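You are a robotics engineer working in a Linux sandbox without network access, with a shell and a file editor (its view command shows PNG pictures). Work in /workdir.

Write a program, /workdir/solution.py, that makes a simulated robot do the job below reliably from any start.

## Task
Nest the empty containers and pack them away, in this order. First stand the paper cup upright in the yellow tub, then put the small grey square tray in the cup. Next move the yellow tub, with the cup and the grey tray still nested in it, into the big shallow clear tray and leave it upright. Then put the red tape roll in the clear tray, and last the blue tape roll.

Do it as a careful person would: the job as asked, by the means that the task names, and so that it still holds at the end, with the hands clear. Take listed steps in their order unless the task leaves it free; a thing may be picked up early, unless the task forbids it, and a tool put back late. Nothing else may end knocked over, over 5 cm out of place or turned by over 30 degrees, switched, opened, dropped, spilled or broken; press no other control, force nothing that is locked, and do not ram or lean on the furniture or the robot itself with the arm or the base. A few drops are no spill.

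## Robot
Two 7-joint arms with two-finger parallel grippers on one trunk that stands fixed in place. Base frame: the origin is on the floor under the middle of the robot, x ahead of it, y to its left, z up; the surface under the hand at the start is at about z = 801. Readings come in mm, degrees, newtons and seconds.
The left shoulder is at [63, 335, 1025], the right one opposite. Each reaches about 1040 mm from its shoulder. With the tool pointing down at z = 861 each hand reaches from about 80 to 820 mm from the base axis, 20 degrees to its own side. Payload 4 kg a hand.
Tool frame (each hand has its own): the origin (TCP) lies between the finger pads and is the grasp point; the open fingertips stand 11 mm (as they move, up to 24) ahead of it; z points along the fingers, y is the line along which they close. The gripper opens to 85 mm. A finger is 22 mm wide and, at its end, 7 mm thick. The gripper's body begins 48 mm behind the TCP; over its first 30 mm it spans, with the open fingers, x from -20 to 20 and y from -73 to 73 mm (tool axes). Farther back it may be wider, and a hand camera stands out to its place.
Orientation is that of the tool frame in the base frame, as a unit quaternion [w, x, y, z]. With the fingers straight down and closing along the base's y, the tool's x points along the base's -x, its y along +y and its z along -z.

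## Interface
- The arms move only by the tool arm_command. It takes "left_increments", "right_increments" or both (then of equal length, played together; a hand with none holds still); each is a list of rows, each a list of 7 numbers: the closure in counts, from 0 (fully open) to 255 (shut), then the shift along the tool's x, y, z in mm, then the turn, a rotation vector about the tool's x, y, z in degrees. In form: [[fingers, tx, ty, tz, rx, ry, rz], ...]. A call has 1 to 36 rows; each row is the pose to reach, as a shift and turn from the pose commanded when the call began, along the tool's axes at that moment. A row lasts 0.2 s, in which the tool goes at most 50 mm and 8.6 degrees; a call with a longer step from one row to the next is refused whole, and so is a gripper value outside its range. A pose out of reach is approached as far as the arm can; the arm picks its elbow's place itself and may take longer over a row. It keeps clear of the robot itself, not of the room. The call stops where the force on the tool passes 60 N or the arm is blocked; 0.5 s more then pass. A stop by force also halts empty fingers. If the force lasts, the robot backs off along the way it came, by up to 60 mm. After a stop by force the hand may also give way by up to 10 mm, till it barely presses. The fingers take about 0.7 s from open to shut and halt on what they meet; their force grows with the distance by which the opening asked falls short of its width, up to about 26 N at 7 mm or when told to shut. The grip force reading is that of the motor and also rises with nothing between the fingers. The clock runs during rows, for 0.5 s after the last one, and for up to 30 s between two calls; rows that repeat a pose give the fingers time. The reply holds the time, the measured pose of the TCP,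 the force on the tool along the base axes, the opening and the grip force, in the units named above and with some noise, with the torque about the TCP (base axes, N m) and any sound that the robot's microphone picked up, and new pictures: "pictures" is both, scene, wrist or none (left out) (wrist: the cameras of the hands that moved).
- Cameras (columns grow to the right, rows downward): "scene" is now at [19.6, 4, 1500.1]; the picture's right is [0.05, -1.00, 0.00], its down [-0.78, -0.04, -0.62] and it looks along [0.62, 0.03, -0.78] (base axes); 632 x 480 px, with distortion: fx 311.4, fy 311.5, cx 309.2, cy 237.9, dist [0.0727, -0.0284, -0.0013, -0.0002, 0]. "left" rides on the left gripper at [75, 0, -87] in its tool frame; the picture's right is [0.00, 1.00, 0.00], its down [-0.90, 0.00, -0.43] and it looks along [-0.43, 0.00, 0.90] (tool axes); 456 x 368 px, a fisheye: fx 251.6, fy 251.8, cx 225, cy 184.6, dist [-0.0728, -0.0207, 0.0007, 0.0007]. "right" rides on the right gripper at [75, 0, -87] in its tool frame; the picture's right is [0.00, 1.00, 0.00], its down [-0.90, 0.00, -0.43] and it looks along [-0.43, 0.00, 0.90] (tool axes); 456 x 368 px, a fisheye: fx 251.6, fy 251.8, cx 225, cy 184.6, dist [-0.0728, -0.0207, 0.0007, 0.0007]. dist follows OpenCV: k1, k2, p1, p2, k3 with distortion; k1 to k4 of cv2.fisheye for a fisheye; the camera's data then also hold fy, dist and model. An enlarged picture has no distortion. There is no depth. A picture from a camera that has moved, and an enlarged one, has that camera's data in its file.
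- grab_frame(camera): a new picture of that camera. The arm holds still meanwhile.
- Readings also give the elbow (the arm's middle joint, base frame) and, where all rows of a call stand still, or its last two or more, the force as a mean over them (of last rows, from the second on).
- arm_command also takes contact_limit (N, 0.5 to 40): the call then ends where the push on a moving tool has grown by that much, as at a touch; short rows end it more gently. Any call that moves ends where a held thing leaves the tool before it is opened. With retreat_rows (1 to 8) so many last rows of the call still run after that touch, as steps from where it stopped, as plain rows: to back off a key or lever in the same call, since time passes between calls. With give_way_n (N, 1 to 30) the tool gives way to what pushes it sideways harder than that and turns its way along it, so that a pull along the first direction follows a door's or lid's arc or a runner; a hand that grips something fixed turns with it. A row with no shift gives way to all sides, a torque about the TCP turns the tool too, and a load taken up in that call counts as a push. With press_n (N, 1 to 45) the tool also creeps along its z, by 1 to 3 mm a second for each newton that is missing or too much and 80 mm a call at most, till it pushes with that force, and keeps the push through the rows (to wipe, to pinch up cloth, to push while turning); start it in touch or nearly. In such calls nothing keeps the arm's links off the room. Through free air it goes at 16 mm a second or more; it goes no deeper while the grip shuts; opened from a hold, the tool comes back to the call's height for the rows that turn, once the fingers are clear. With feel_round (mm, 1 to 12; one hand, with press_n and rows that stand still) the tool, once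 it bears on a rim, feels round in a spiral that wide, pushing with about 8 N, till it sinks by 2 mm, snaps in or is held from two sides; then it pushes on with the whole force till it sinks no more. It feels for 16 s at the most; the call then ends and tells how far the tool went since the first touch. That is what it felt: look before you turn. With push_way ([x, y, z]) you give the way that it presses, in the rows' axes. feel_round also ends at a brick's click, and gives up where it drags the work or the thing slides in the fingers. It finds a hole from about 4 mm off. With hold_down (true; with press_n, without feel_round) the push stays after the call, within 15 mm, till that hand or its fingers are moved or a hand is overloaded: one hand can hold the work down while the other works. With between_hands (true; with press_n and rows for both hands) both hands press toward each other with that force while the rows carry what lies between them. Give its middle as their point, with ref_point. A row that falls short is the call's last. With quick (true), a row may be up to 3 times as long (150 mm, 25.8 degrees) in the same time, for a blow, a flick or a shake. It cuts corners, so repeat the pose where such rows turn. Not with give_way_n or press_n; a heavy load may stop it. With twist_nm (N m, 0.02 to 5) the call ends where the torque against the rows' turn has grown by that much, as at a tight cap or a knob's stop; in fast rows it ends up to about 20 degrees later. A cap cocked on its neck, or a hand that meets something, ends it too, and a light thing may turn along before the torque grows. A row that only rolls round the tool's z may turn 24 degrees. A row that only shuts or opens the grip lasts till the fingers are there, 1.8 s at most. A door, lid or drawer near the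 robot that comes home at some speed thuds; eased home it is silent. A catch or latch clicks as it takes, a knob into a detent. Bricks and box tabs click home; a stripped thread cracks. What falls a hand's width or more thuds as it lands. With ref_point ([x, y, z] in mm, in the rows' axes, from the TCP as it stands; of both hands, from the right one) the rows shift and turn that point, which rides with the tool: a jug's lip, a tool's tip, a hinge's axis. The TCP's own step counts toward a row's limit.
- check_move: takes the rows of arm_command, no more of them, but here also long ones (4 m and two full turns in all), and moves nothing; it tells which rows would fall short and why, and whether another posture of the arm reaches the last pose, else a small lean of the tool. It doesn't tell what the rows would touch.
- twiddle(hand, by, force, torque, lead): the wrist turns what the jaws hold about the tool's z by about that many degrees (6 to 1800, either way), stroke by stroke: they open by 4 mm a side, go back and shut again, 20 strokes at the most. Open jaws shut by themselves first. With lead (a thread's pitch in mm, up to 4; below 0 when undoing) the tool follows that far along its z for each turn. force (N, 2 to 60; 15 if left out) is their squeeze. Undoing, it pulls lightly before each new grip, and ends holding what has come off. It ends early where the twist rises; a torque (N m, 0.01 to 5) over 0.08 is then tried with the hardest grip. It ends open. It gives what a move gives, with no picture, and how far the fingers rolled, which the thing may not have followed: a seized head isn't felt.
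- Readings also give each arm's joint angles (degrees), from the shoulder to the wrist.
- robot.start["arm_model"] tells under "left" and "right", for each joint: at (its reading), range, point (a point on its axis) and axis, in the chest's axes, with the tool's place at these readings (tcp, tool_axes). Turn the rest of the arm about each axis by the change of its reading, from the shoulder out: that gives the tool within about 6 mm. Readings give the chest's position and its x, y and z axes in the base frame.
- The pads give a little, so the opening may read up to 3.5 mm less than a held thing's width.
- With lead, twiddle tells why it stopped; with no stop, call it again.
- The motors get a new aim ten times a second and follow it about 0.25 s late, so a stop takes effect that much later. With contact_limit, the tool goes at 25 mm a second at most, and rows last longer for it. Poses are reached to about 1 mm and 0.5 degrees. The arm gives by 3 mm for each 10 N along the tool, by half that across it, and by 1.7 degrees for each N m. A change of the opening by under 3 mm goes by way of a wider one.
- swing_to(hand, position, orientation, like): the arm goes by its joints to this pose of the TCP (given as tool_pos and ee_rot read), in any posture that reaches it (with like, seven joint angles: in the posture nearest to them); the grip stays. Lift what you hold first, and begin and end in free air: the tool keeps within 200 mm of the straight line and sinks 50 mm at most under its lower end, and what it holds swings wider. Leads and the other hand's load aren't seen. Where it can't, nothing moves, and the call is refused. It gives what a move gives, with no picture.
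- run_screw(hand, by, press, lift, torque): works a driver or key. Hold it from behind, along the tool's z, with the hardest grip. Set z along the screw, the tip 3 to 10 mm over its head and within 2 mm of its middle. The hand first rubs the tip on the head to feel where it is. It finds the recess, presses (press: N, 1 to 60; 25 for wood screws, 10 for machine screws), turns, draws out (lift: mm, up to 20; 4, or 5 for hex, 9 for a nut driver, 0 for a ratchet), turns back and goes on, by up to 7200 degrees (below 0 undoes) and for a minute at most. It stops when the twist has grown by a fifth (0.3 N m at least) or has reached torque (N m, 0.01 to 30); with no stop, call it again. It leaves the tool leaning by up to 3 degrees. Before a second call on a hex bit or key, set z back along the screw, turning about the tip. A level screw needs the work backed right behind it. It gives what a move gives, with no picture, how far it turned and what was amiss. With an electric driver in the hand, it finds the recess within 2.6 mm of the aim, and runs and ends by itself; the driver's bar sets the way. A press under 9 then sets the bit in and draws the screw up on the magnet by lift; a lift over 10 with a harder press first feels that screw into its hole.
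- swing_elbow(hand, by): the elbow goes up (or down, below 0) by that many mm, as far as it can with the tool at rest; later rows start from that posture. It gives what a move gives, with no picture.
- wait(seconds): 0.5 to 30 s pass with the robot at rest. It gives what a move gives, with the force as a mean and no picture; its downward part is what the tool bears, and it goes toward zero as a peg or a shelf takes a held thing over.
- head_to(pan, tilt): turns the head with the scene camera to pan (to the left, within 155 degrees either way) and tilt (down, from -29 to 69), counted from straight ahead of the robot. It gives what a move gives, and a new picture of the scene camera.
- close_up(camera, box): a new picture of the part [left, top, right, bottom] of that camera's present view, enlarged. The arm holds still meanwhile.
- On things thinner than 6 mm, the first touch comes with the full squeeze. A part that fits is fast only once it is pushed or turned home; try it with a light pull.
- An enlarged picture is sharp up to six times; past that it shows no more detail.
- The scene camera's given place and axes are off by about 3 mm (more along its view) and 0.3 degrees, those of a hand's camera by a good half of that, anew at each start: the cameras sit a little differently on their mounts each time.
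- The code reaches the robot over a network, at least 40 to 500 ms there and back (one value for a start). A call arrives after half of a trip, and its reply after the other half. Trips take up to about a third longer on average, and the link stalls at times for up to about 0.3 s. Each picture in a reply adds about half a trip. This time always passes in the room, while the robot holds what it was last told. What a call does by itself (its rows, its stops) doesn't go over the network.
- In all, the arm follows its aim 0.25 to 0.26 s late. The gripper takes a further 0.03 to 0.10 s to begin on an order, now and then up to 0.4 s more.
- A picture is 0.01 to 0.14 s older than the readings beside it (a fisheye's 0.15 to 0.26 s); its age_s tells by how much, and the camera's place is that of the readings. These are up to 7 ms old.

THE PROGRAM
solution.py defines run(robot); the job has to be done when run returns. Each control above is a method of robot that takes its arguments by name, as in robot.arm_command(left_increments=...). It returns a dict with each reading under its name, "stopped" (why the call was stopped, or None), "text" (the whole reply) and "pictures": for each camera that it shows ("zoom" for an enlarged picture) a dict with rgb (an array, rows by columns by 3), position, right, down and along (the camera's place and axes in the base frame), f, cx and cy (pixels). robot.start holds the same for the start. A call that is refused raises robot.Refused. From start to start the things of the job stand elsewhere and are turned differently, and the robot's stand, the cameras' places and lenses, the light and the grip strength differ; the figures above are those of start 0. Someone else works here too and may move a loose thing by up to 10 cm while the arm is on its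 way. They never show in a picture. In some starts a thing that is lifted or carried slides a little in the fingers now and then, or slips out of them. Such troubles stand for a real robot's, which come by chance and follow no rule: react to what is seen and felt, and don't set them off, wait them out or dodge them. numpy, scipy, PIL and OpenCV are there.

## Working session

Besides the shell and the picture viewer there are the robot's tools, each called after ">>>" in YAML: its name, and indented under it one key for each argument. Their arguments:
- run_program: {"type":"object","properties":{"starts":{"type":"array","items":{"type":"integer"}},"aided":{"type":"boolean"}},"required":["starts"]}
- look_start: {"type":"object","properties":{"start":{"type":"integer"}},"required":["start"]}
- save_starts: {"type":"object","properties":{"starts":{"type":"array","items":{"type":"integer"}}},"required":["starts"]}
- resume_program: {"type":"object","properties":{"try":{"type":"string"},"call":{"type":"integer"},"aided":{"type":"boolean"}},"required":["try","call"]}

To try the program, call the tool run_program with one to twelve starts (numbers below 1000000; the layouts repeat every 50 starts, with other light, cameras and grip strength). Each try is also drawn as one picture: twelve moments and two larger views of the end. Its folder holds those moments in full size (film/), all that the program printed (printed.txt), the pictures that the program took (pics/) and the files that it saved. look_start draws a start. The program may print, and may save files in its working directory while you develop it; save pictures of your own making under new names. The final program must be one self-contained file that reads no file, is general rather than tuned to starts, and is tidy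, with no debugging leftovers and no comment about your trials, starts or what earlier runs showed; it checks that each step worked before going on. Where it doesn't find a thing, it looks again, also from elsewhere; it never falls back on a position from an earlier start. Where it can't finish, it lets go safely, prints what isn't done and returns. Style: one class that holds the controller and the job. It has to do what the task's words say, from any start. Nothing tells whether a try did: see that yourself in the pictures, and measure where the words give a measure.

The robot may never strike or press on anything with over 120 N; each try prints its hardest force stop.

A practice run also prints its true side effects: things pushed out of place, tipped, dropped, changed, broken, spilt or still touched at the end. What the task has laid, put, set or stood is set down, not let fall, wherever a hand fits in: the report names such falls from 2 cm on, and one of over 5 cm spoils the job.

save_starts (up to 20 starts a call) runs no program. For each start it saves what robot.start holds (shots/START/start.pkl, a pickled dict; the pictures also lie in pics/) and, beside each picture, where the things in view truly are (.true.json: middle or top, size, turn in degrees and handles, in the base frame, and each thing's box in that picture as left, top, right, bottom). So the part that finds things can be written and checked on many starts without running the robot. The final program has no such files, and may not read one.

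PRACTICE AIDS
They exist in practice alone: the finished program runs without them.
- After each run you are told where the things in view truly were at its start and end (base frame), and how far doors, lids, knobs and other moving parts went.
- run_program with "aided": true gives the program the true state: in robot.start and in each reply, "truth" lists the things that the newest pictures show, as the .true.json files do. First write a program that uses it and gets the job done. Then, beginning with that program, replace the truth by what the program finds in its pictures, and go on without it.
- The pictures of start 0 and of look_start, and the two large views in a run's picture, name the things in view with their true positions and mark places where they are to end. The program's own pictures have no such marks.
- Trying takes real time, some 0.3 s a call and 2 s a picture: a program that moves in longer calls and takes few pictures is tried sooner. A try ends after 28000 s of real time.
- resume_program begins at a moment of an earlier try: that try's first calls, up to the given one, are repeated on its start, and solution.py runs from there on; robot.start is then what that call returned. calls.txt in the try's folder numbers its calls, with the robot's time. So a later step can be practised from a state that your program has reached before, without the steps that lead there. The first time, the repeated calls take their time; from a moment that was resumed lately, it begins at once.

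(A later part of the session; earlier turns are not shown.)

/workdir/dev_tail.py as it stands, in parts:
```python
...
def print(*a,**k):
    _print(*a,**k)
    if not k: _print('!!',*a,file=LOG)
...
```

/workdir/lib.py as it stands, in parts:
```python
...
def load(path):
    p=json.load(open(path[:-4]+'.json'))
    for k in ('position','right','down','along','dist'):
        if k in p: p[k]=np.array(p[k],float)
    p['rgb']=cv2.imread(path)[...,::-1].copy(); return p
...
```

View /workdir/tmp/s32.png

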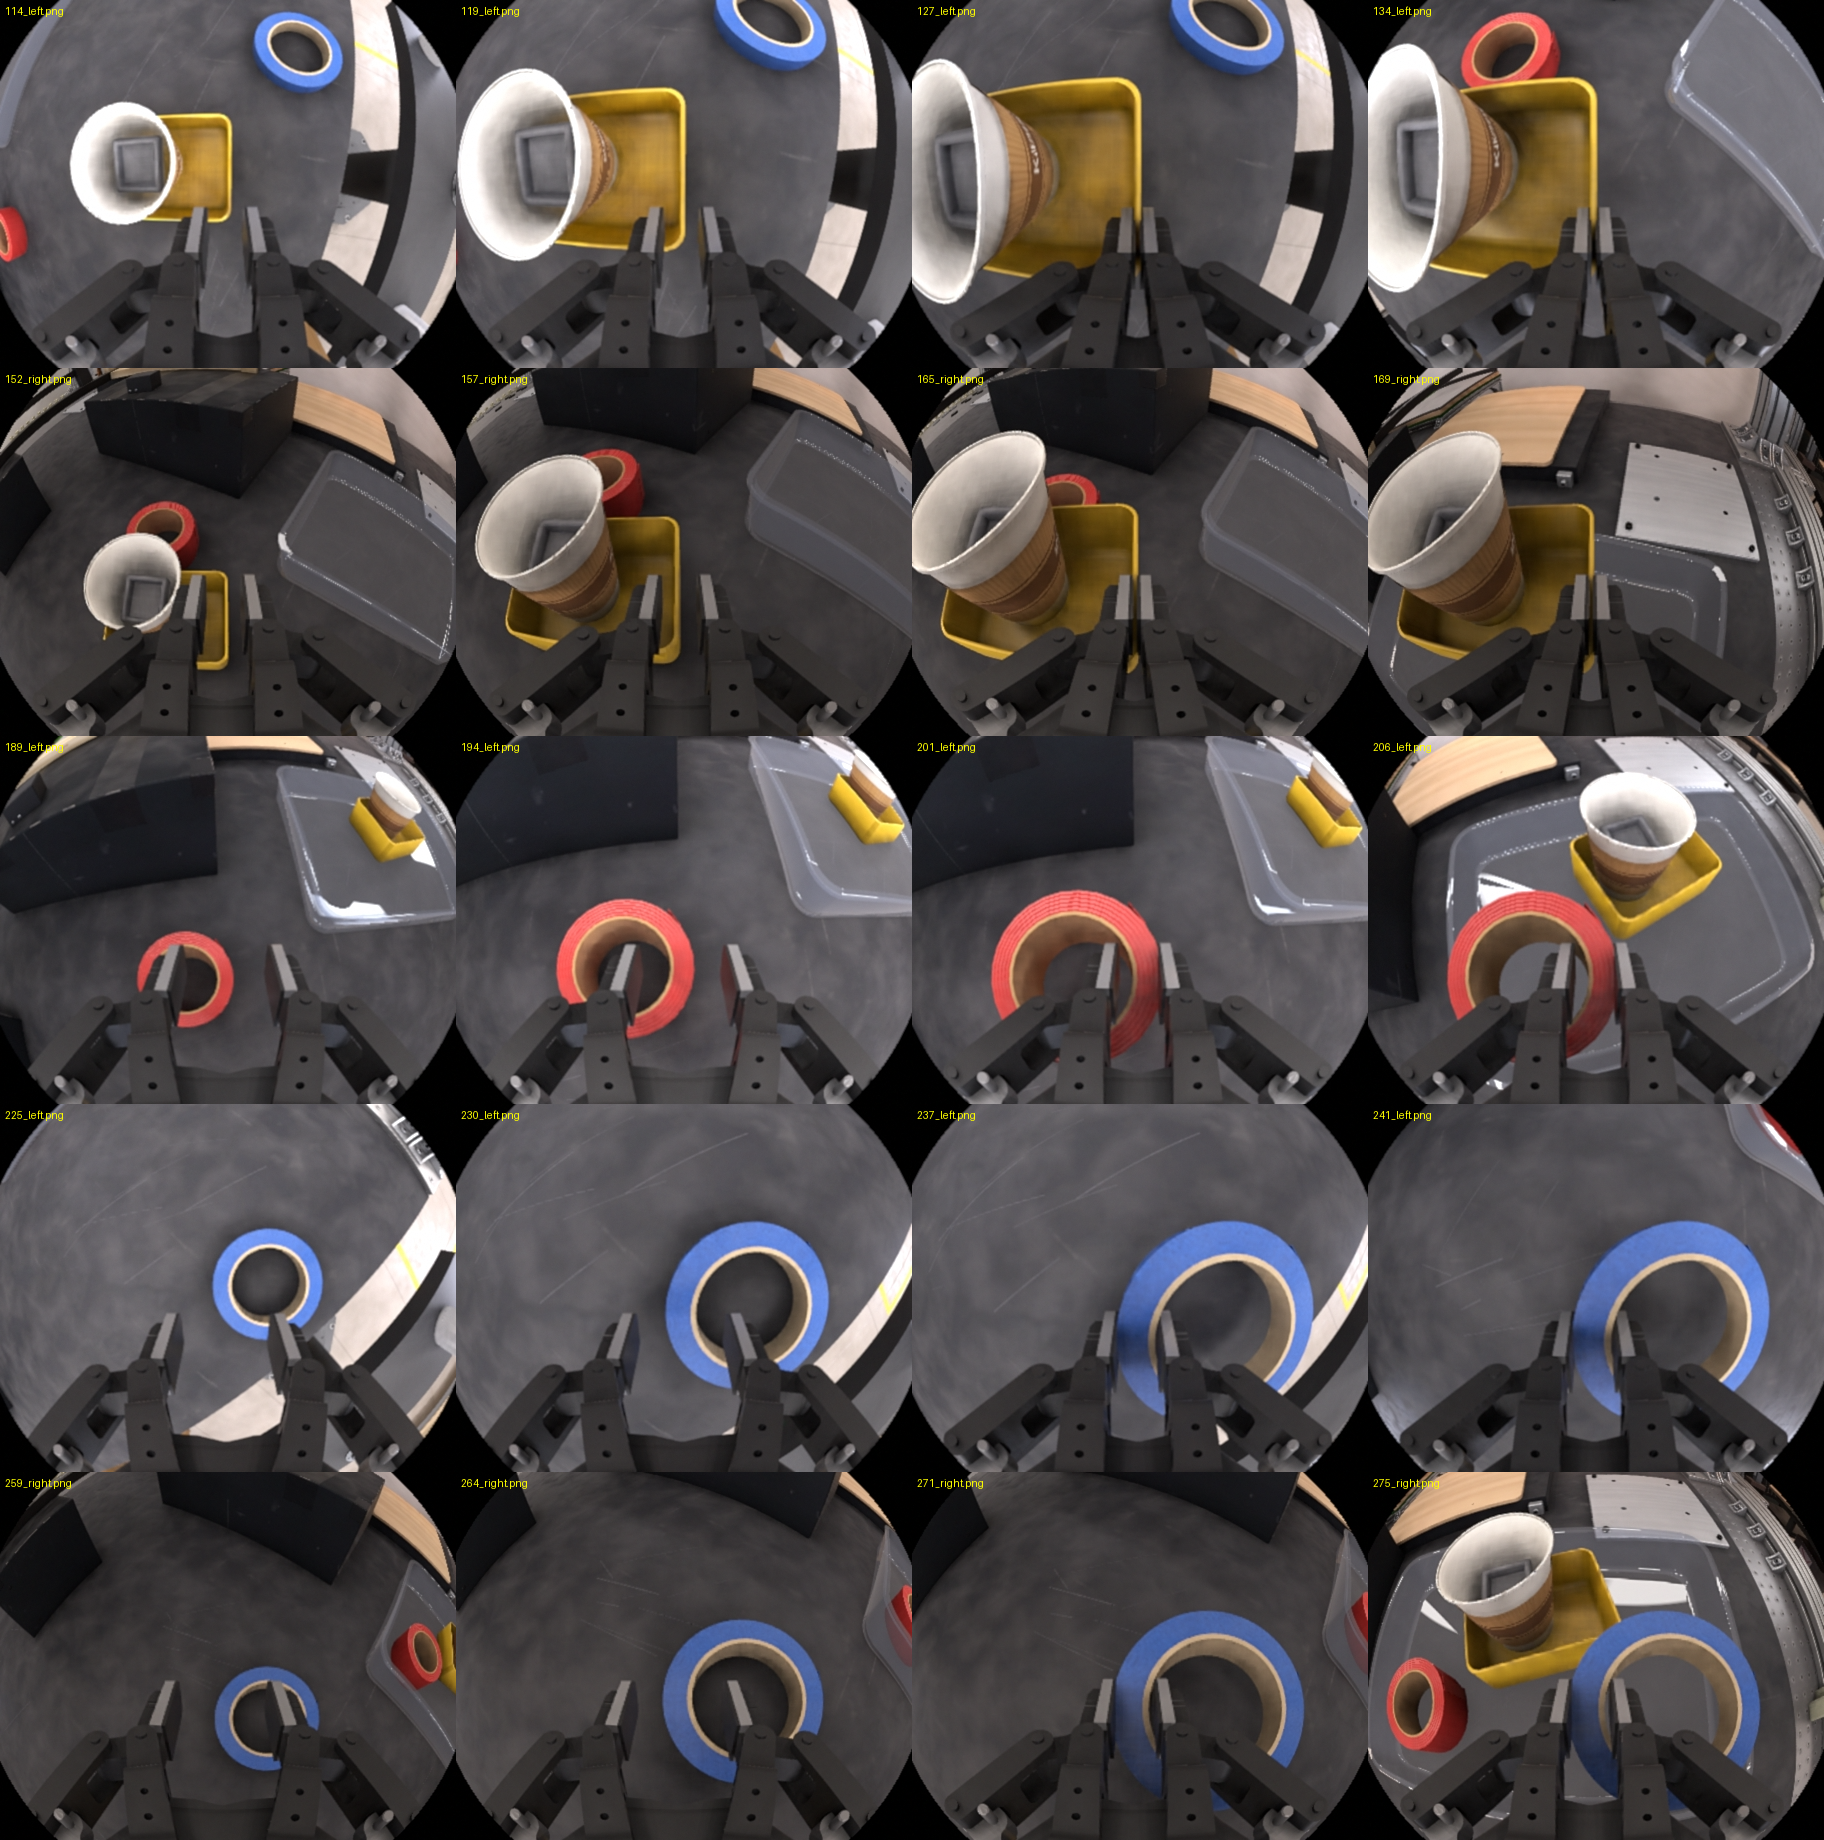

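>>> run_program:
  starts: [40,41,42,43,44,45,46,47,48,49]

```text
start 40: the program ran to its end; ended at 267 s after 171 calls; force stops 0; side effects: none; picture: runs/027_start40/film.png
truly, at the start (base frame, mm): paper cup middle [428.0, -163.0, 858.0], turned 58.0 degrees; count tub top [452.0, -7.0, 805.0], turned -174.0 degrees; bracket tray middle [545.0, 339.0, 809.0], turned -3.0 degrees; yellow parts tub middle [452.0, -7.0, 829.0], turned -174.0 degrees; tub tray top [846.0, -186.0, 805.0], turned -155.0 degrees; tape roll middle [617.0, 175.0, 825.0], turned -75.0 degrees; clear top tray middle [846.0, -186.0, 832.0], turned -155.0 degrees; masking tape middle [379.0, -325.0, 814.0], turned -133.0 degrees
truly, at the end (base frame, mm): paper cup middle [913.0, -172.0, 866.0], turned 51.0 degrees; count tub top [891.0, -172.0, 809.0], turned 175.0 degrees; bracket tray middle [914.0, -172.0, 872.0], turned -4.0 degrees; yellow parts tub middle [891.0, -172.0, 833.0], turned 175.0 degrees; tub tray top [846.0, -186.0, 805.0], turned -155.0 degrees; tape roll middle [764.0, -296.0, 829.0], turned -112.0 degrees; clear top tray middle [846.0, -186.0, 832.0], turned -155.0 degrees; masking tape middle [742.0, -188.0, 818.0], turned -65.0 degrees; short stop block middle [635.0, 688.0, 980.0], turned -110.0 degrees

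start 41: the program ran to its end; ended at 361 s after 196 calls; force stops 0; side effects: none; picture: runs/027_start41/film.png
truly, at the start (base frame, mm): paper cup middle [654.0, 0.0, 858.0], turned 17.0 degrees; count tub top [485.0, -28.0, 805.0], turned 45.0 degrees; bracket tray middle [425.0, 283.0, 809.0], turned 134.0 degrees; yellow parts tub middle [485.0, -28.0, 829.0], turned 45.0 degrees; tub tray top [980.0, -114.0, 805.0], turned -63.0 degrees; tape roll middle [677.0, 336.0, 825.0], turned -89.0 degrees; clear top tray middle [980.0, -114.0, 832.0], turned -63.0 degrees; masking tape middle [583.0, -321.0, 814.0], turned 19.0 degrees
truly, at the end (base frame, mm): paper cup middle [1002.0, -198.0, 866.0], turned -6.0 degrees; count tub top [982.0, -205.0, 809.0], turned 26.0 degrees; bracket tray middle [1001.0, -198.0, 873.0], turned -13.0 degrees; yellow parts tub middle [982.0, -205.0, 833.0], turned 26.0 degrees; tub tray top [980.0, -114.0, 805.0], turned -63.0 degrees; tape roll middle [966.0, 12.0, 829.0], turned -120.0 degrees; clear top tray middle [980.0, -114.0, 832.0], turned -63.0 degrees; masking tape middle [910.0, -94.0, 818.0], turned 42.0 degrees
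Looking again: the grey tray is not where it was.

start 42: the program ran to its end; ended at 285 s after 186 calls; force stops 0; side effects: none; picture: runs/027_start42/film.png
truly, at the start (base frame, mm): paper cup middle [466.0, -91.0, 858.0], turned -131.0 degrees; count tub top [496.0, 85.0, 805.0], turned 12.0 degrees; bracket tray middle [488.0, 415.0, 809.0], turned 139.0 degrees; yellow parts tub middle [496.0, 85.0, 829.0], turned 12.0 degrees; tub tray top [802.0, -170.0, 805.0], turned 90.0 degrees; tape roll middle [681.0, 388.0, 825.0], turned -116.0 degrees; clear top tray middle [802.0, -170.0, 832.0], turned 90.0 degrees; masking tape middle [455.0, -266.0, 814.0], turned 78.0 degrees
truly, at the end (base frame, mm): paper cup middle [867.0, -170.0, 866.0], turned -130.0 degrees; count tub top [843.0, -171.0, 809.0], turned 0.0 degrees; bracket tray middle [867.0, -170.0, 870.0], turned 179.0 degrees; yellow parts tub middle [843.0, -171.0, 833.0], turned 0.0 degrees; tub tray top [802.0, -170.0, 805.0], turned 90.0 degrees; tape roll middle [760.0, -62.0, 829.0], turned -150.0 degrees; clear top tray middle [802.0, -170.0, 832.0], turned 90.0 degrees; masking tape middle [751.0, -277.0, 818.0], turned 83.0 degrees
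Looking again: the grey tray is not where it was.

start 43: the program ran to its end; ended at 360 s after 221 calls; force stops 0; side effects: none; picture: runs/027_start43/film.png
truly, at the start (base frame, mm): paper cup middle [604.0, -96.0, 858.0], turned -17.0 degrees; count tub top [415.0, -23.0, 805.0], turned 89.0 degrees; bracket tray middle [601.0, 203.0, 809.0], turned 24.0 degrees; yellow parts tub middle [415.0, -23.0, 829.0], turned 89.0 degrees; tub tray top [949.0, -135.0, 805.0], turned 142.0 degrees; tape roll middle [891.0, 279.0, 825.0], turned -155.0 degrees; clear top tray middle [949.0, -135.0, 832.0], turned 142.0 degrees; masking tape middle [411.0, -272.0, 814.0], turned 5.0 degrees
truly, at the end (base frame, mm): paper cup middle [999.0, -221.0, 866.0], turned 11.0 degrees; count tub top [989.0, -204.0, 809.0], turned 112.0 degrees; bracket tray middle [999.0, -221.0, 870.0], turned -66.0 degrees; yellow parts tub middle [989.0, -204.0, 833.0], turned 112.0 degrees; tub tray top [949.0, -135.0, 805.0], turned 142.0 degrees; tape roll middle [941.0, -65.0, 829.0], turned -171.0 degrees; clear top tray middle [949.0, -135.0, 832.0], turned 142.0 degrees; masking tape middle [828.0, -109.0, 818.0], turned 22.0 degrees
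Looking again: the paper cup is not where it was.

start 44: the program ran to its end; ended at 324 s after 177 calls; force stops 0; side effects: none; picture: runs/027_start44/film.png
truly, at the start (base frame, mm): paper cup middle [535.0, -219.0, 858.0], turned 29.0 degrees; count tub top [595.0, 128.0, 805.0], turned 100.0 degrees; bracket tray middle [481.0, 235.0, 809.0], turned 105.0 degrees; yellow parts tub middle [595.0, 128.0, 829.0], turned 100.0 degrees; tub tray top [895.0, -282.0, 805.0], turned -137.0 degrees; tape roll middle [841.0, 348.0, 825.0], turned -155.0 degrees; clear top tray middle [895.0, -282.0, 832.0], turned -137.0 degrees; masking tape middle [460.0, -391.0, 814.0], turned 8.0 degrees
truly, at the end (base frame, mm): paper cup middle [971.0, -233.0, 866.0], turned 31.0 degrees; bracket tray middle [970.0, -233.0, 872.0], turned 4.0 degrees; yellow parts tub middle [965.0, -254.0, 833.0], turned 74.0 degrees; tape roll middle [851.0, -232.0, 829.0], turned 154.0 degrees; clear top tray middle [895.0, -282.0, 832.0], turned -137.0 degrees; masking tape middle [805.0, -344.0, 818.0], turned 42.0 degrees

start 45: the program ran to its end; ended at 292 s after 181 calls; force stops 0; side effects: none; picture: runs/027_start45/film.png
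truly, at the start (base frame, mm): paper cup middle [452.0, -54.0, 858.0], turned 107.0 degrees; count tub top [371.0, 99.0, 805.0], turned 98.0 degrees; bracket tray middle [501.0, 360.0, 809.0], turned 5.0 degrees; yellow parts tub middle [371.0, 99.0, 829.0], turned 98.0 degrees; tub tray top [872.0, -75.0, 805.0], turned -149.0 degrees; tape roll middle [610.0, 445.0, 825.0], turned 1.0 degrees; clear top tray middle [872.0, -75.0, 832.0], turned -149.0 degrees; masking tape middle [494.0, -251.0, 814.0], turned -156.0 degrees
truly, at the end (base frame, mm): paper cup middle [835.0, -162.0, 866.0], turned 57.0 degrees; count tub top [819.0, -169.0, 809.0], turned 31.0 degrees; bracket tray middle [836.0, -162.0, 874.0], turned -61.0 degrees; yellow parts tub middle [819.0, -169.0, 833.0], turned 31.0 degrees; tub tray top [872.0, -75.0, 805.0], turned -149.0 degrees; tape roll middle [767.0, -63.0, 829.0], turned -40.0 degrees; clear top tray middle [872.0, -75.0, 832.0], turned -149.0 degrees; masking tape middle [923.0, -64.0, 818.0], turned -120.0 degrees

start 46: the program ran to its end; ended at 347 s after 202 calls; force stops 0; side effects: none; picture: runs/027_start46/film.png
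truly, at the start (base frame, mm): paper cup middle [571.0, -406.0, 858.0], turned 136.0 degrees; count tub top [404.0, -108.0, 805.0], turned -117.0 degrees; bracket tray middle [531.0, -55.0, 809.0], turned -64.0 degrees; yellow parts tub middle [404.0, -108.0, 829.0], turned -117.0 degrees; tub tray top [911.0, -139.0, 805.0], turned 61.0 degrees; tape roll middle [710.0, 309.0, 825.0], turned 105.0 degrees; clear top tray middle [911.0, -139.0, 832.0], turned 61.0 degrees; masking tape middle [410.0, -303.0, 814.0], turned -3.0 degrees
truly, at the end (base frame, mm): paper cup middle [866.0, -223.0, 866.0], turned 93.0 degrees; count tub top [849.0, -214.0, 809.0], turned 151.0 degrees; bracket tray middle [866.0, -223.0, 870.0], turned 170.0 degrees; yellow parts tub middle [849.0, -214.0, 833.0], turned 151.0 degrees; tub tray top [911.0, -139.0, 805.0], turned 61.0 degrees; tape roll middle [966.0, -126.0, 829.0], turned 73.0 degrees; clear top tray middle [911.0, -139.0, 832.0], turned 61.0 degrees; masking tape middle [917.0, -20.0, 818.0], turned 37.0 degrees
Looking again: the paper cup is not where it was.

start 47: the program ran to its end; ended at 2153 s after 1071 calls; force stops 0; side effects: cup tipped; cup was dropped, not set down; paper cup was let fall 78 cm into its place; picture: runs/027_start47/film.png
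truly, at the start (base frame, mm): paper cup middle [448.0, -244.0, 858.0], turned 49.0 degrees; count tub top [564.0, 28.0, 805.0], turned 151.0 degrees; bracket tray middle [438.0, 104.0, 809.0], turned 156.0 degrees; yellow parts tub middle [564.0, 28.0, 829.0], turned 151.0 degrees; tub tray top [930.0, -292.0, 805.0], turned -29.0 degrees; tape roll middle [637.0, 317.0, 825.0], turned 81.0 degrees; clear top tray middle [930.0, -292.0, 832.0], turned -29.0 degrees; masking tape middle [493.0, -395.0, 814.0], turned -1.0 degrees
truly, at the end (base frame, mm): paper cup middle [236.0, 577.0, 36.0], turned 56.0 degrees; count tub top [564.0, 28.0, 805.0], turned 151.0 degrees; yellow parts tub middle [564.0, 28.0, 829.0], turned 151.0 degrees; tub tray top [930.0, -292.0, 805.0], turned -29.0 degrees; tape roll middle [637.0, 317.0, 825.0], turned 81.0 degrees; clear top tray middle [930.0, -292.0, 832.0], turned -29.0 degrees; masking tape middle [493.0, -395.0, 814.0], turned -1.0 degrees
Looking again: the paper cup is not where it was.
Looking again: something near the paper cup is not where it was.
Looking again: the paper cup is not where it was.
Looking again: the paper cup is not where it was.
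Looking again: the hand touched something above the paper cup.
Looking again: the paper cup is not where it was.
Looking again: the paper cup is not where it was.
Looking again: the paper cup is not where it was.
Looking again: the paper cup is not where it was.
Looking again: something near the paper cup is not where it was.
Looking again: the paper cup is not where it was.
Looking again: the paper cup is not where it was.
Looking again: the paper cup is not where it was.
Looking again: the paper cup is not where it was.
Looking again: the paper cup is not where it was.
Looking again: the paper cup is not where it was.
Looking again: the paper cup is not where it was.
Looking again: the paper cup is not where it was.
Not done: the paper cup has not been stood in the yellow tub.
Not done: the grey tray has not been stood in the paper cup.
Not done: the yellow tub has not been stood in the clear tray.
Not done: the red tape roll has not been stood in the clear tray.
Not done: the blue tape roll has not been stood in the clear tray.

start 48: the program ran to its end; ended at 322 s after 172 calls; force stops 0; side effects: none; picture: runs/027_start48/film.png
truly, at the start (base frame, mm): paper cup middle [400.0, -120.0, 858.0], turned -90.0 degrees; count tub top [347.0, 19.0, 805.0], turned 119.0 degrees; bracket tray middle [412.0, 247.0, 809.0], turned -7.0 degrees; yellow parts tub middle [347.0, 19.0, 829.0], turned 119.0 degrees; tub tray top [863.0, 19.0, 805.0], turned -14.0 degrees; tape roll middle [667.0, 326.0, 825.0], turned -134.0 degrees; clear top tray middle [863.0, 19.0, 832.0], turned -14.0 degrees; masking tape middle [411.0, -265.0, 814.0], turned -68.0 degrees
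truly, at the end (base frame, mm): paper cup middle [789.0, -23.0, 866.0], turned -20.0 degrees; count tub top [765.0, -23.0, 809.0], turned 165.0 degrees; bracket tray middle [789.0, -23.0, 872.0], turned 29.0 degrees; yellow parts tub middle [765.0, -23.0, 833.0], turned 165.0 degrees; tape roll middle [765.0, 112.0, 829.0], turned -154.0 degrees; clear top tray middle [863.0, 19.0, 832.0], turned -14.0 degrees; masking tape middle [937.0, 8.0, 818.0], turned -26.0 degrees; taped riser block middle [552.0, 662.0, 881.0], turned -90.0 degrees

start 49: the program ran to its end; ended at 322 s after 200 calls; force stops 0; side effects: none; picture: runs/027_start49/film.png
truly, at the start (base frame, mm): paper cup middle [604.0, -158.0, 858.0], turned 79.0 degrees; count tub top [577.0, 3.0, 805.0], turned -115.0 degrees; bracket tray middle [600.0, 128.0, 809.0], turned 176.0 degrees; yellow parts tub middle [577.0, 3.0, 829.0], turned -115.0 degrees; tub tray top [931.0, -159.0, 805.0], turned 172.0 degrees; tape roll middle [854.0, 341.0, 825.0], turned 140.0 degrees; clear top tray middle [931.0, -159.0, 832.0], turned 172.0 degrees; masking tape middle [485.0, -305.0, 814.0], turned 53.0 degrees
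truly, at the end (base frame, mm): paper cup middle [982.0, -197.0, 866.0], turned 35.0 degrees; count tub top [962.0, -193.0, 809.0], turned -174.0 degrees; bracket tray middle [981.0, -197.0, 874.0], turned 48.0 degrees; yellow parts tub middle [962.0, -193.0, 833.0], turned -174.0 degrees; tub tray top [931.0, -159.0, 805.0], turned 172.0 degrees; tape roll middle [856.0, -83.0, 829.0], turned 107.0 degrees; clear top tray middle [931.0, -159.0, 832.0], turned 172.0 degrees; masking tape middle [817.0, -195.0, 818.0], turned 51.0 degrees
Looking again: the blue tape roll slipped out of the fingers.
```

View /workdir/runs/027_start47/film.png

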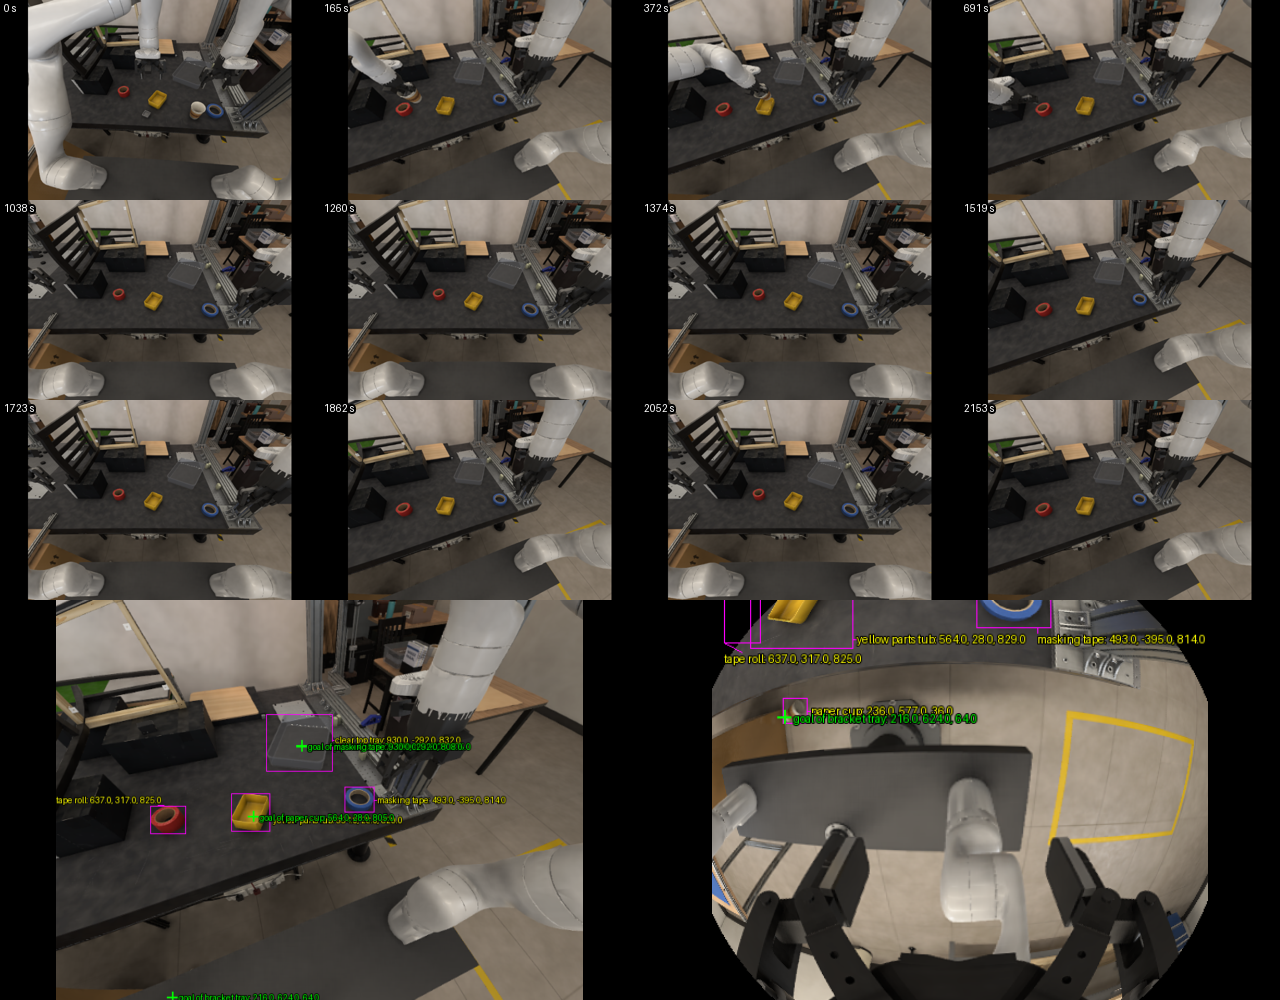

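```bash
cd /workdir; cp solution.py tmp/final_v1.py; cut -c1-260 runs/027_start47/calls.txt | head -70; ls runs/027_start47/pics/*.png | head -40
```

```text
1 5.9 s swing_to
2 14.6 s swing_to
3 15.9 s head_to
4 16.9 s close_up
5 18.0 s close_up
6 18.8 s close_up
7 19.8 s close_up
8 20.8 s close_up
9 21.8 s close_up
10 30.7 s arm_command
11 32.0 s wait
12 32.3 s grab_frame
13 33.5 s arm_command
14 36.7 s arm_command
15 38.0 s wait
16 38.2 s grab_frame
17 39.5 s arm_command
18 40.5 s arm_command
19 43.9 s arm_command
20 45.5 s arm_command
21 46.7 s arm_command
22 48.0 s wait
23 48.2 s grab_frame
24 51.3 s arm_command
25 52.9 s arm_command
26 54.1 s wait
27 54.4 s grab_frame
28 56.1 s arm_command
29 62.0 s arm_command
30 63.4 s arm_command
31 66.3 s arm_command
32 67.6 s arm_command
33 70.4 s arm_command
34 71.8 s arm_command
35 73.0 s head_to
36 74.2 s close_up
37 74.7 s close_up
38 75.2 s close_up
39 75.7 s close_up
40 76.2 s close_up
41 76.8 s close_up
42 80.7 s arm_command
43 81.8 s arm_command
44 82.9 s swing_elbow
45 84.2 s wait
46 84.5 s grab_frame
47 86.5 s arm_command
48 93.9 s arm_command
49 95.2 s wait
50 95.4 s grab_frame
51 96.8 s arm_command
52 97.8 s swing_elbow
53 98.8 s arm_command
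54 102.2 s arm_command
55 103.8 s arm_command
56 105.0 s arm_command
57 106.1 s swing_elbow
58 107.4 s wait
59 107.7 s grab_frame
60 110.8 s arm_command
61 112.2 s swing_elbow
62 113.4 s arm_command
63 115.0 s swing_elbow
64 116.3 s wait
65 116.6 s grab_frame
66 117.8 s arm_command
67 125.1 s arm_command
68 126.5 s arm_command
69 129.4 s arm_command
70 130.7 s arm_command
runs/027_start47/pics/000_left.png
runs/027_start47/pics/000_right.png
runs/027_start47/pics/000_scene.png
runs/027_start47/pics/005_scene.png
runs/027_start47/pics/006_zoom.png
runs/027_start47/pics/007_zoom.png
runs/027_start47/pics/008_zoom.png
runs/027_start47/pics/009_zoom.png
runs/027_start47/pics/010_zoom.png
runs/027_start47/pics/011_zoom.png
runs/027_start47/pics/016_right.png
runs/027_start47/pics/021_right.png
runs/027_start47/pics/029_right.png
runs/027_start47/pics/034_right.png
runs/027_start47/pics/044_scene.png
runs/027_start47/pics/045_zoom.png
runs/027_start47/pics/046_zoom.png
runs/027_start47/pics/047_zoom.png
runs/027_start47/pics/048_zoom.png
runs/027_start47/pics/049_zoom.png
runs/027_start47/pics/050_zoom.png
runs/027_start47/pics/056_left.png
runs/027_start47/pics/062_left.png
runs/027_start47/pics/072_left.png
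runs/027_start47/pics/080_left.png
runs/027_start47/pics/089_left.png
runs/027_start47/pics/092_scene.png
runs/027_start47/pics/093_zoom.png
runs/027_start47/pics/094_zoom.png
runs/027_start47/pics/095_zoom.png
runs/027_start47/pics/096_zoom.png
runs/027_start47/pics/097_zoom.png
runs/027_start47/pics/098_zoom.png
runs/027_start47/pics/099_zoom.png
runs/027_start47/pics/1001_left.png
runs/027_start47/pics/1004_left.png
runs/027_start47/pics/1007_left.png
runs/027_start47/pics/1010_left.png
runs/027_start47/pics/1014_right.png
runs/027_start47/pics/1017_right.png
```

```bash
cd /workdir; sed -n 70,110p runs/027_start47/calls.txt | tr '\n' ';'; python3 - <<'E'
from PIL import Image, ImageDraw
import glob,os
fs=sorted(glob.glob('runs/027_start47/pics/*.png'),key=lambda f:int(os.path.basename(f).split('_')[0]))
n=lambda f:int(os.path.basename(f).split('_')[0])
fs=[f for f in fs if 29<=n(f)<=160 and ('zoom' not in f or 93<=n(f)<=99)][:20]
W=Image.new('RGB',(400*4,320*5))
for i,f in enumerate(fs):
    im=Image.open(f).convert('RGB').resize((400,320)); ImageDraw.Draw(im).text((5,5),f.split('/')[-1],fill=(255,255,0))
    W.paste(im,(400*(i%4),320*(i//4)))
W.save('tmp/s47.png')
E
```

```text
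70 130.7 s arm_command;71 131.9 s wait;72 132.2 s grab_frame;73 135.4 s arm_command;74 137.0 s arm_command;75 138.3 s head_to;76 139.4 s close_up;77 139.9 s close_up;78 143.9 s close_up;79 144.4 s close_up;80 144.9 s close_up;81 145.4 s close_up;82 146.0 s close_up;83 146.5 s close_up;84 148.2 s head_to;85 152.6 s close_up;86 153.1 s close_up;87 153.6 s close_up;88 154.1 s close_up;89 156.1 s head_to;90 160.0 s close_up;91 160.6 s close_up;92 161.1 s close_up;93 161.6 s close_up;94 165.4 s arm_command;95 166.9 s arm_command;96 168.2 s wait;97 168.5 s grab_frame;98 172.1 s arm_command;99 173.3 s wait;100 173.6 s grab_frame;101 178.6 s arm_command;102 179.9 s wait;103 180.2 s grab_frame;104 184.5 s arm_command;105 185.8 s wait;106 186.1 s grab_frame;107 190.5 s arm_command;108 191.8 s wait;109 192.1 s grab_frame;110 196.5 s arm_command;
```

View /workdir/tmp/s47.png

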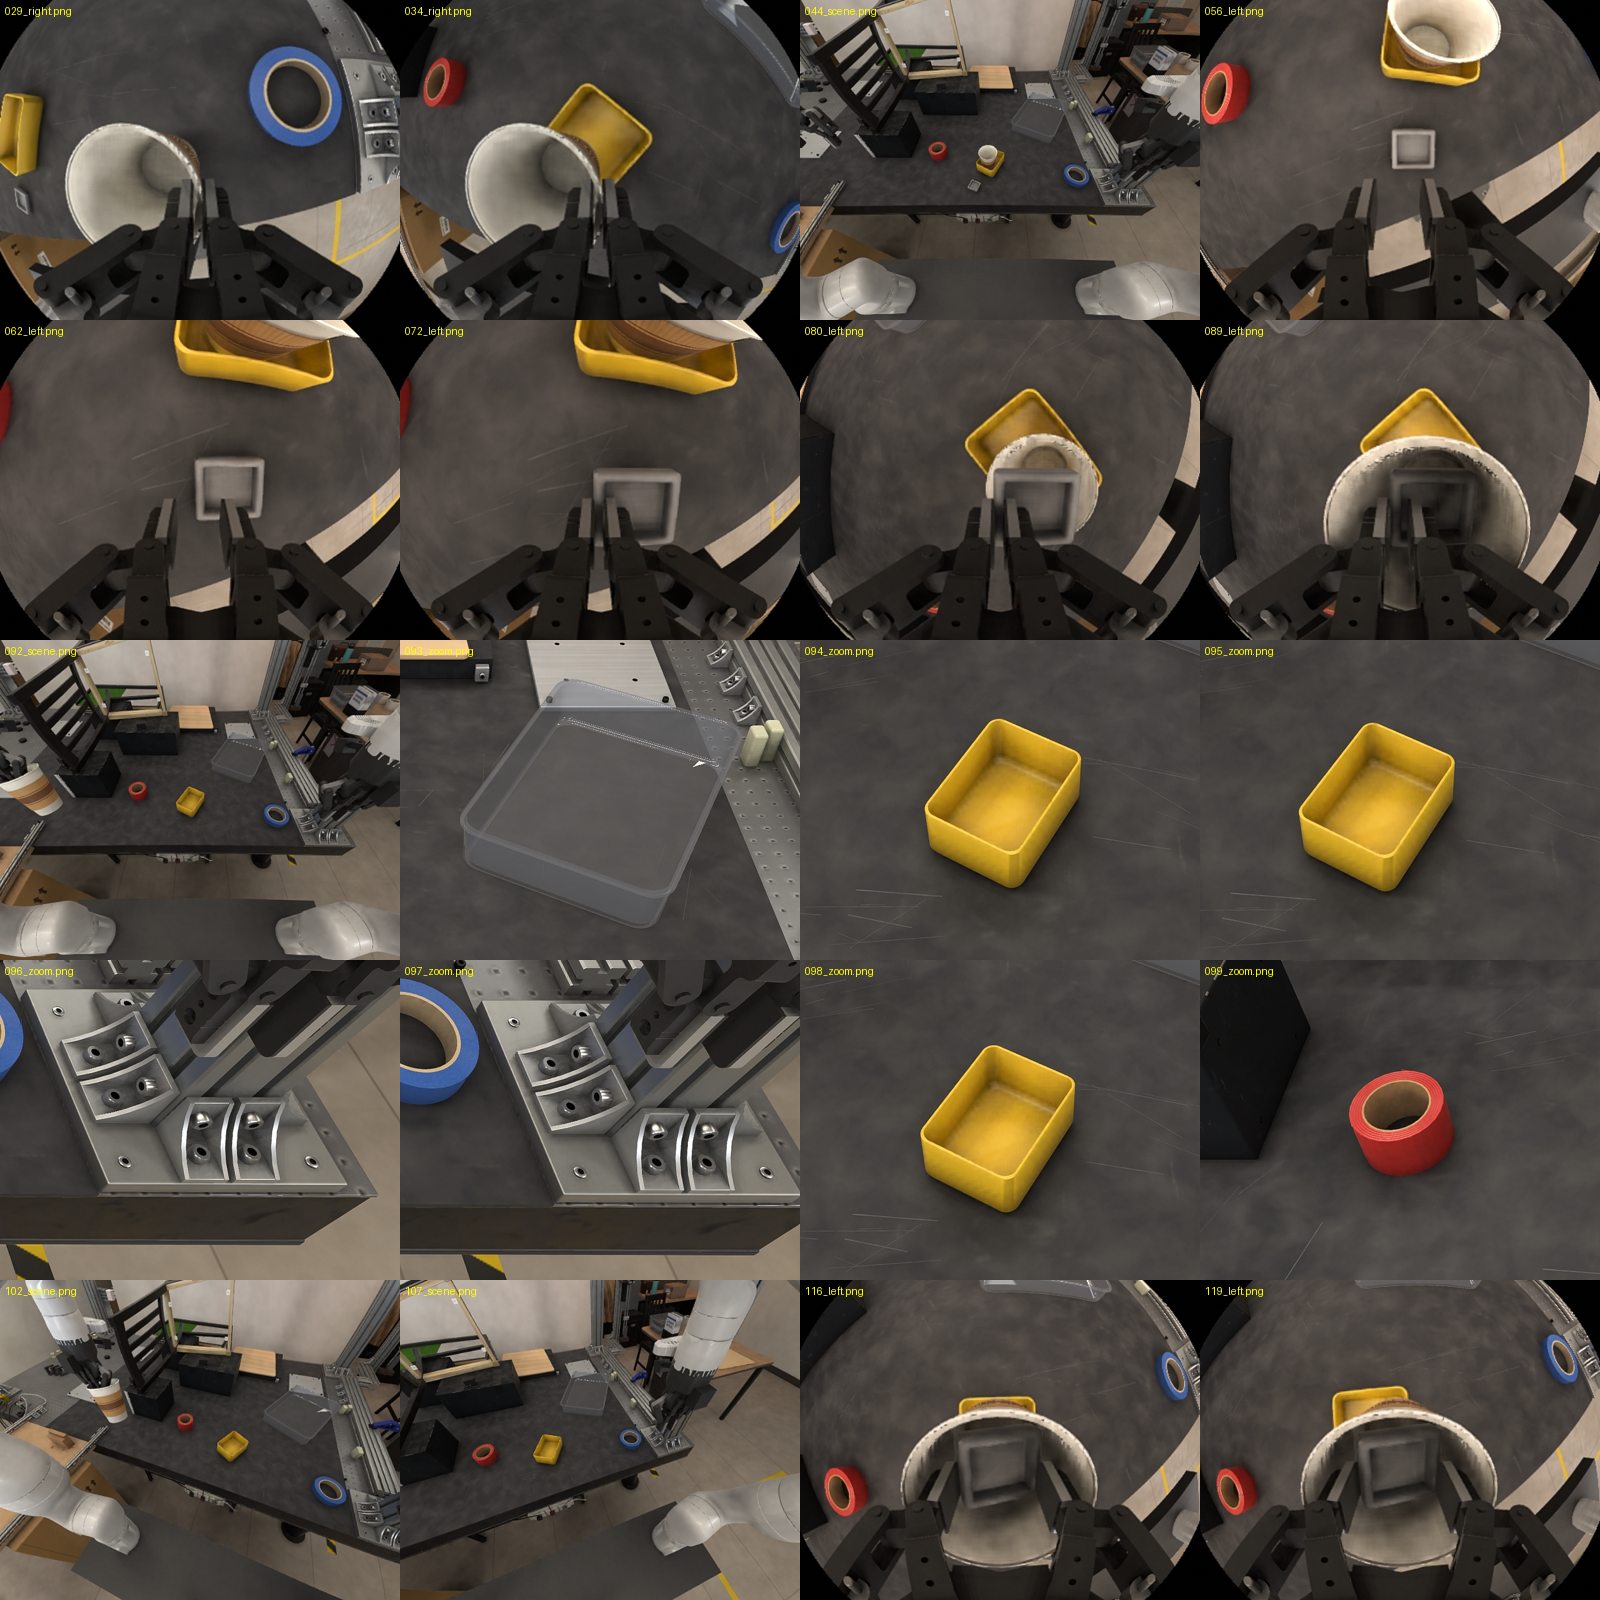

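```bash
cd /workdir; python3 - <<'E'
from PIL import Image, ImageDraw
import json, numpy as np
W=Image.new('RGB',(684*3,552))
for i,n in enumerate(['072_left','080_left','089_left']):
    im=Image.open(f'runs/027_start47/pics/{n}.png').convert('RGB').crop((114,110,342+57,110+230)).resize((684,552),Image.LANCZOS)
    W.paste(im,(684*i,0))
    d=json.load(open(f'runs/027_start47/pics/{n}.json')); print(n,{k:d[k] for k in d if k in('position','right','down','along')})
W.save('tmp/s47b.png')
E
cat build.sh; ls src tmp | tr '\n' ' '; cat src/dev_tail.py 2>/dev/null || cat dev_tail.py; cat tmp/ed.py
```

```text
072_left {'position': [492.5, 107.8, 965.0], 'right': [-0.3956, -0.9181, 0.0258], 'down': [-0.8906, 0.3904, 0.2333], 'along': [-0.2243, 0.0693, -0.9721]}
080_left {'position': [563.2, -8.9, 1084.8], 'right': [-0.9107, -0.3451, -0.2269], 'down': [-0.3937, 0.8917, 0.2236], 'along': [0.1251, 0.2929, -0.948]}
089_left {'position': [558.7, -10.5, 1081.4], 'right': [-0.9184, -0.3242, -0.2268], 'down': [-0.3731, 0.9004, 0.2238], 'along': [0.1317, 0.2903, -0.9479]}
#!/bin/sh
cd /workdir; cat src/*.py > clean.py
if [ "$1" = dev ]; then (cat clean.py; printf 'FAULT_TABLE='; cat tmp/faults.json dev_tail.py) > solution.py; else cp clean.py solution.py; fi
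python3 -m py_compile solution.py && wc -l solution.py
src: a_head.py b_vision.py b_when.py c_plan.py d_motion.py e_job.py  tmp: a.png after.txt b.png b1.py b2.py before.txt corners.pkl e30.py e31.py e32.py e33.py e34.py e35.py e36.py e37.py e38.py ed.py faults.json final_v1.py g.py g2.py ik.py m0.png m12.png m18.png m6.png meas.py opt.py p1.py p2.py p3.py p4.py p5.py p6.py p7.py peers.pkl phys_test.py r1.txt r2.txt rect.py s32.png s47.png s47b.png scan.py show.png show.py t1.py t10.py t11.py t12.py t13.py t14.py t15.py t16.py t17.py t18.py t19.py t2.py t20.py t21.py t22.py t23.py t24.py t25.py t26.py t27.py t3.py t3b.py t4.py t5.py t6.py t7.py t8.py t9.py v1.py v2.py v3.py v4.py 

# ---- DEV
import pickle, time, traceback
np.set_printoptions(precision=1, suppress=True, linewidth=220)
NAMES={'clear top tray':'tray','yellow parts tub':'tub','paper cup':'cup','tape roll':'red','masking tape':'blue','bracket tray':'grey'}
import os,json
START=int(os.getcwd().split('start')[-1].split('_')[0])
FAULTS=FAULT_TABLE.get(str(START),[])
LOG=open('log.txt','w',buffering=1)
def log(*a): print(*a,file=LOG)
class Spy:
    def __init__(s,r): s.r=r; s.start=r.start; s.Refused=r.Refused; s.truth={}; s.n=0; s.P=None; s.take(r.start); s.minroom=999; s.j5=0
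    def inject(s,a):
        P=s.P
        if not(P.load and FAULTS and FAULTS[0][0]==next(iter(P.load))): return
        n,left=FAULTS[0]; rows=a[P.hand+'_increments']; T=P.tool(P.hand); goal=P.goal
        for i,r in enumerate(rows):
            p=P.apply(T,np.array([r[1:4]]))[0]
            if norm(p[:2]-goal[:2,3])<left:
                FAULTS.pop(0); c=int(255-3*(P.width(P.hand)+5)); log('INJECT',n,p); P.story.append('DROP')
                a[P.hand+'_increments']=rows[:i+1]; s.r.arm_command(**a); s.r.arm_command(**{P.hand+'_increments':[[c,0,0,0,0,0,0]]*3}); s.n+=2
                a[P.hand+'_increments']=[[255,0,0,0,0,0,0]]*2; return
    def take(s,o):
        for t in o.get('truth') or []:
            if t['name'] in NAMES: s.truth[NAMES[t['name']]]=t
    def __getattr__(s,k):
        def f(**a):
            if k=='arm_command': s.inject(a)
            o=getattr(s.r,k)(**a); s.n+=1
            if o.get('pictures'): s.take(o)
            h=s.P.hand
            if h and k in('arm_command','swing_elbow','swing_to'):
                e=np.array(o[h+'_elbow']); T=s.P.frame(*o[h+'_tool_pos']); T[:3,:3]=Rotation.from_quat(np.roll(o[h+'_ee_rot'],-1)).as_matrix(); top,w=s.P.posture(h,T)[:2]
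                room=s.P.gaps(np.vstack([np.linspace(SHOULDERS[h],e,15),np.linspace(e,w,10)]),48,s.P.furniture(h)[:-1]).min(); s.minroom=min(s.minroom,room); s.j5=max(s.j5,abs(o[h+'_joint angles'][4]))
                log(f"  #{s.n} {k[:7]} {h} n{len(a.get(h+'_increments',[]))} cl{a.get('contact_limit','')} {T[:3,3]} w{o[h+'_gripper_width']} F{o[h+'_ft_force']} q{np.rint(o[h+'_joint angles']).astype(int)} stray {norm(e-top):.0f} room {room:.0f} t{o['time_s']}",(o['stopped'] or '')[:130],[v for q,v in o.items() if 'reach' in q and k!='swing_elbow' or 'sound' in q or 'hear' in q] or '')
            return o
        return f
class Dev(Packer):
    def err(s,n,T):
        t=s.robot.truth.get(n); c=s.apply(T,np.array([[0,0,SHAPES[n].height/2]]))[0]; tilt=np.degrees(np.arccos(min(T[2,2],1)))
        if not t: return f"{c} tilt {tilt:.0f}"
        m={'grey':90,'tub':180,'tray':180}.get(n); y=(np.degrees(np.arctan2(T[1,0],T[0,0]))-t['yaw']+m/2)%m-m/2 if m else 0
        return f"{c} ERR {c-t['centre']} yaw {y:.1f} tilt {tilt:.0f}/{t['tilt']}"
    def accept(s,n,g,least=LIKELY):
        ok=super().accept(n,g,least); log(f"  see#{s.robot.n} {s.hand or 'head'} {n} q{g.score:.2f} {'ok' if ok else 'NO'} {s.err(n,g.pose)}"); return ok
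    def check_load(s,p):
        n=next(iter(s.load)); b=s.poses[n]; super().check_load(p); log(f"  load#{s.robot.n} {n} q{s.last.score:.2f} before {s.err(n,b)} after {s.err(n,s.poses[n])}")
    def fit(s,*a,**k): s.last=super().fit(*a,**k); return s.last
    def peer_into_cup(s): log('  PEER'); return super().peer_into_cup()
    def keep(s,p):
        pickle.dump(dict(picture=p,truth=s.robot.truth,state={k:v for k,v in s.__dict__.items() if k not in('robot','readings','last','goals','grips')},readings={k:v for k,v in s.readings.items() if k!='pictures'}),open(f'st{s.robot.n:03d}.pkl','wb')); return p
    def hand_picture(s): return s.keep(super().hand_picture())
    def head_picture(s,*a): return s.keep(super().head_picture(*a))
    def plan(s,n,c):
        if getattr(s,'deep',0): return super().plan(n,c)
        t=time.time(); s.deep=1
        try: m,c=super().plan(n,c); s.goal=m.place
        finally: s.deep=0
        log(f"PLAN#{s.robot.n} {n}->{c} {m.hand} cost {m.cost:.0f} lean {np.degrees(np.arccos(-m.grip[2,2])):.0f} pick {m.pick[:3,3]} place {m.place[:3,3]} {time.time()-t:.1f}s")
        if not s.load: s.story.append(f"{n.upper() if n in s.clasped else n}>{c}:{m.hand[0]}{np.degrees(np.arccos(-m.grip[2,2])):.0f}")
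        return m,c
    def advance(s,n):
        if FAULTS and FAULTS[0]==['lay',n]:
            FAULTS.pop(0); g,gr=s.goals,s.grips
            def goals(n,c):
                s.clasped.add(n)
                with s.supposing(**{n:s.frame(pitch=90)}): G,k=g(n,c)
                s.clasped.clear(); ok=np.abs(G[:,0,2])<.6
                return G[ok],k[ok]
            def grips(n):
                with s.supposing(**{n:s.frame(pitch=90)}): return gr(n)
            s.goals,s.grips=goals,grips
            try: m,_=s.plan(n,None); s.pick_up(n,m); s.set_down(n,None,m.place); s.clasped.add(n); s.story.append('LAID')
            finally: del s.goals,s.grips
        else: super().advance(n)
    def free_hand(s): log('ROUND',s.robot.n); super().free_hand()
_print=print
def print(*a,**k):
    _print(*a,**k)
    if not k: _print('!!',*a,file=LOG)
def run(robot):
    S=Spy(robot); P=S.P=Dev(S); P.story=[]
    try: P.work()
    finally: print(' '.join(P.story),'| corner',P.corner,'room',round(S.minroom),'j5',S.j5)
import glob
def rep(old,new):
    hits=[p for p in sorted(glob.glob('/workdir/src/*.py'))+['/workdir/dev_tail.py'] if old in open(p).read()]
    assert len(hits)==1 and open(hits[0]).read().count(old)==1,(hits,old)
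    s=open(hits[0]).read(); open(hits[0],'w').write(s.replace(old,new))
def method(name,new):
    import re
    for p in sorted(glob.glob('/workdir/src/*.py')):
        s=open(p).read(); m=re.search(r'(    @staticmethod\n)?    def %s\(.*?\n(?=\n    def |\n    @|\n    # ---|\n\ndef |\Z)'%name,s,re.S)
        if m: open(p,'w').write(s[:m.start()]+new+s[m.end():]); return
    raise KeyError(name)
```

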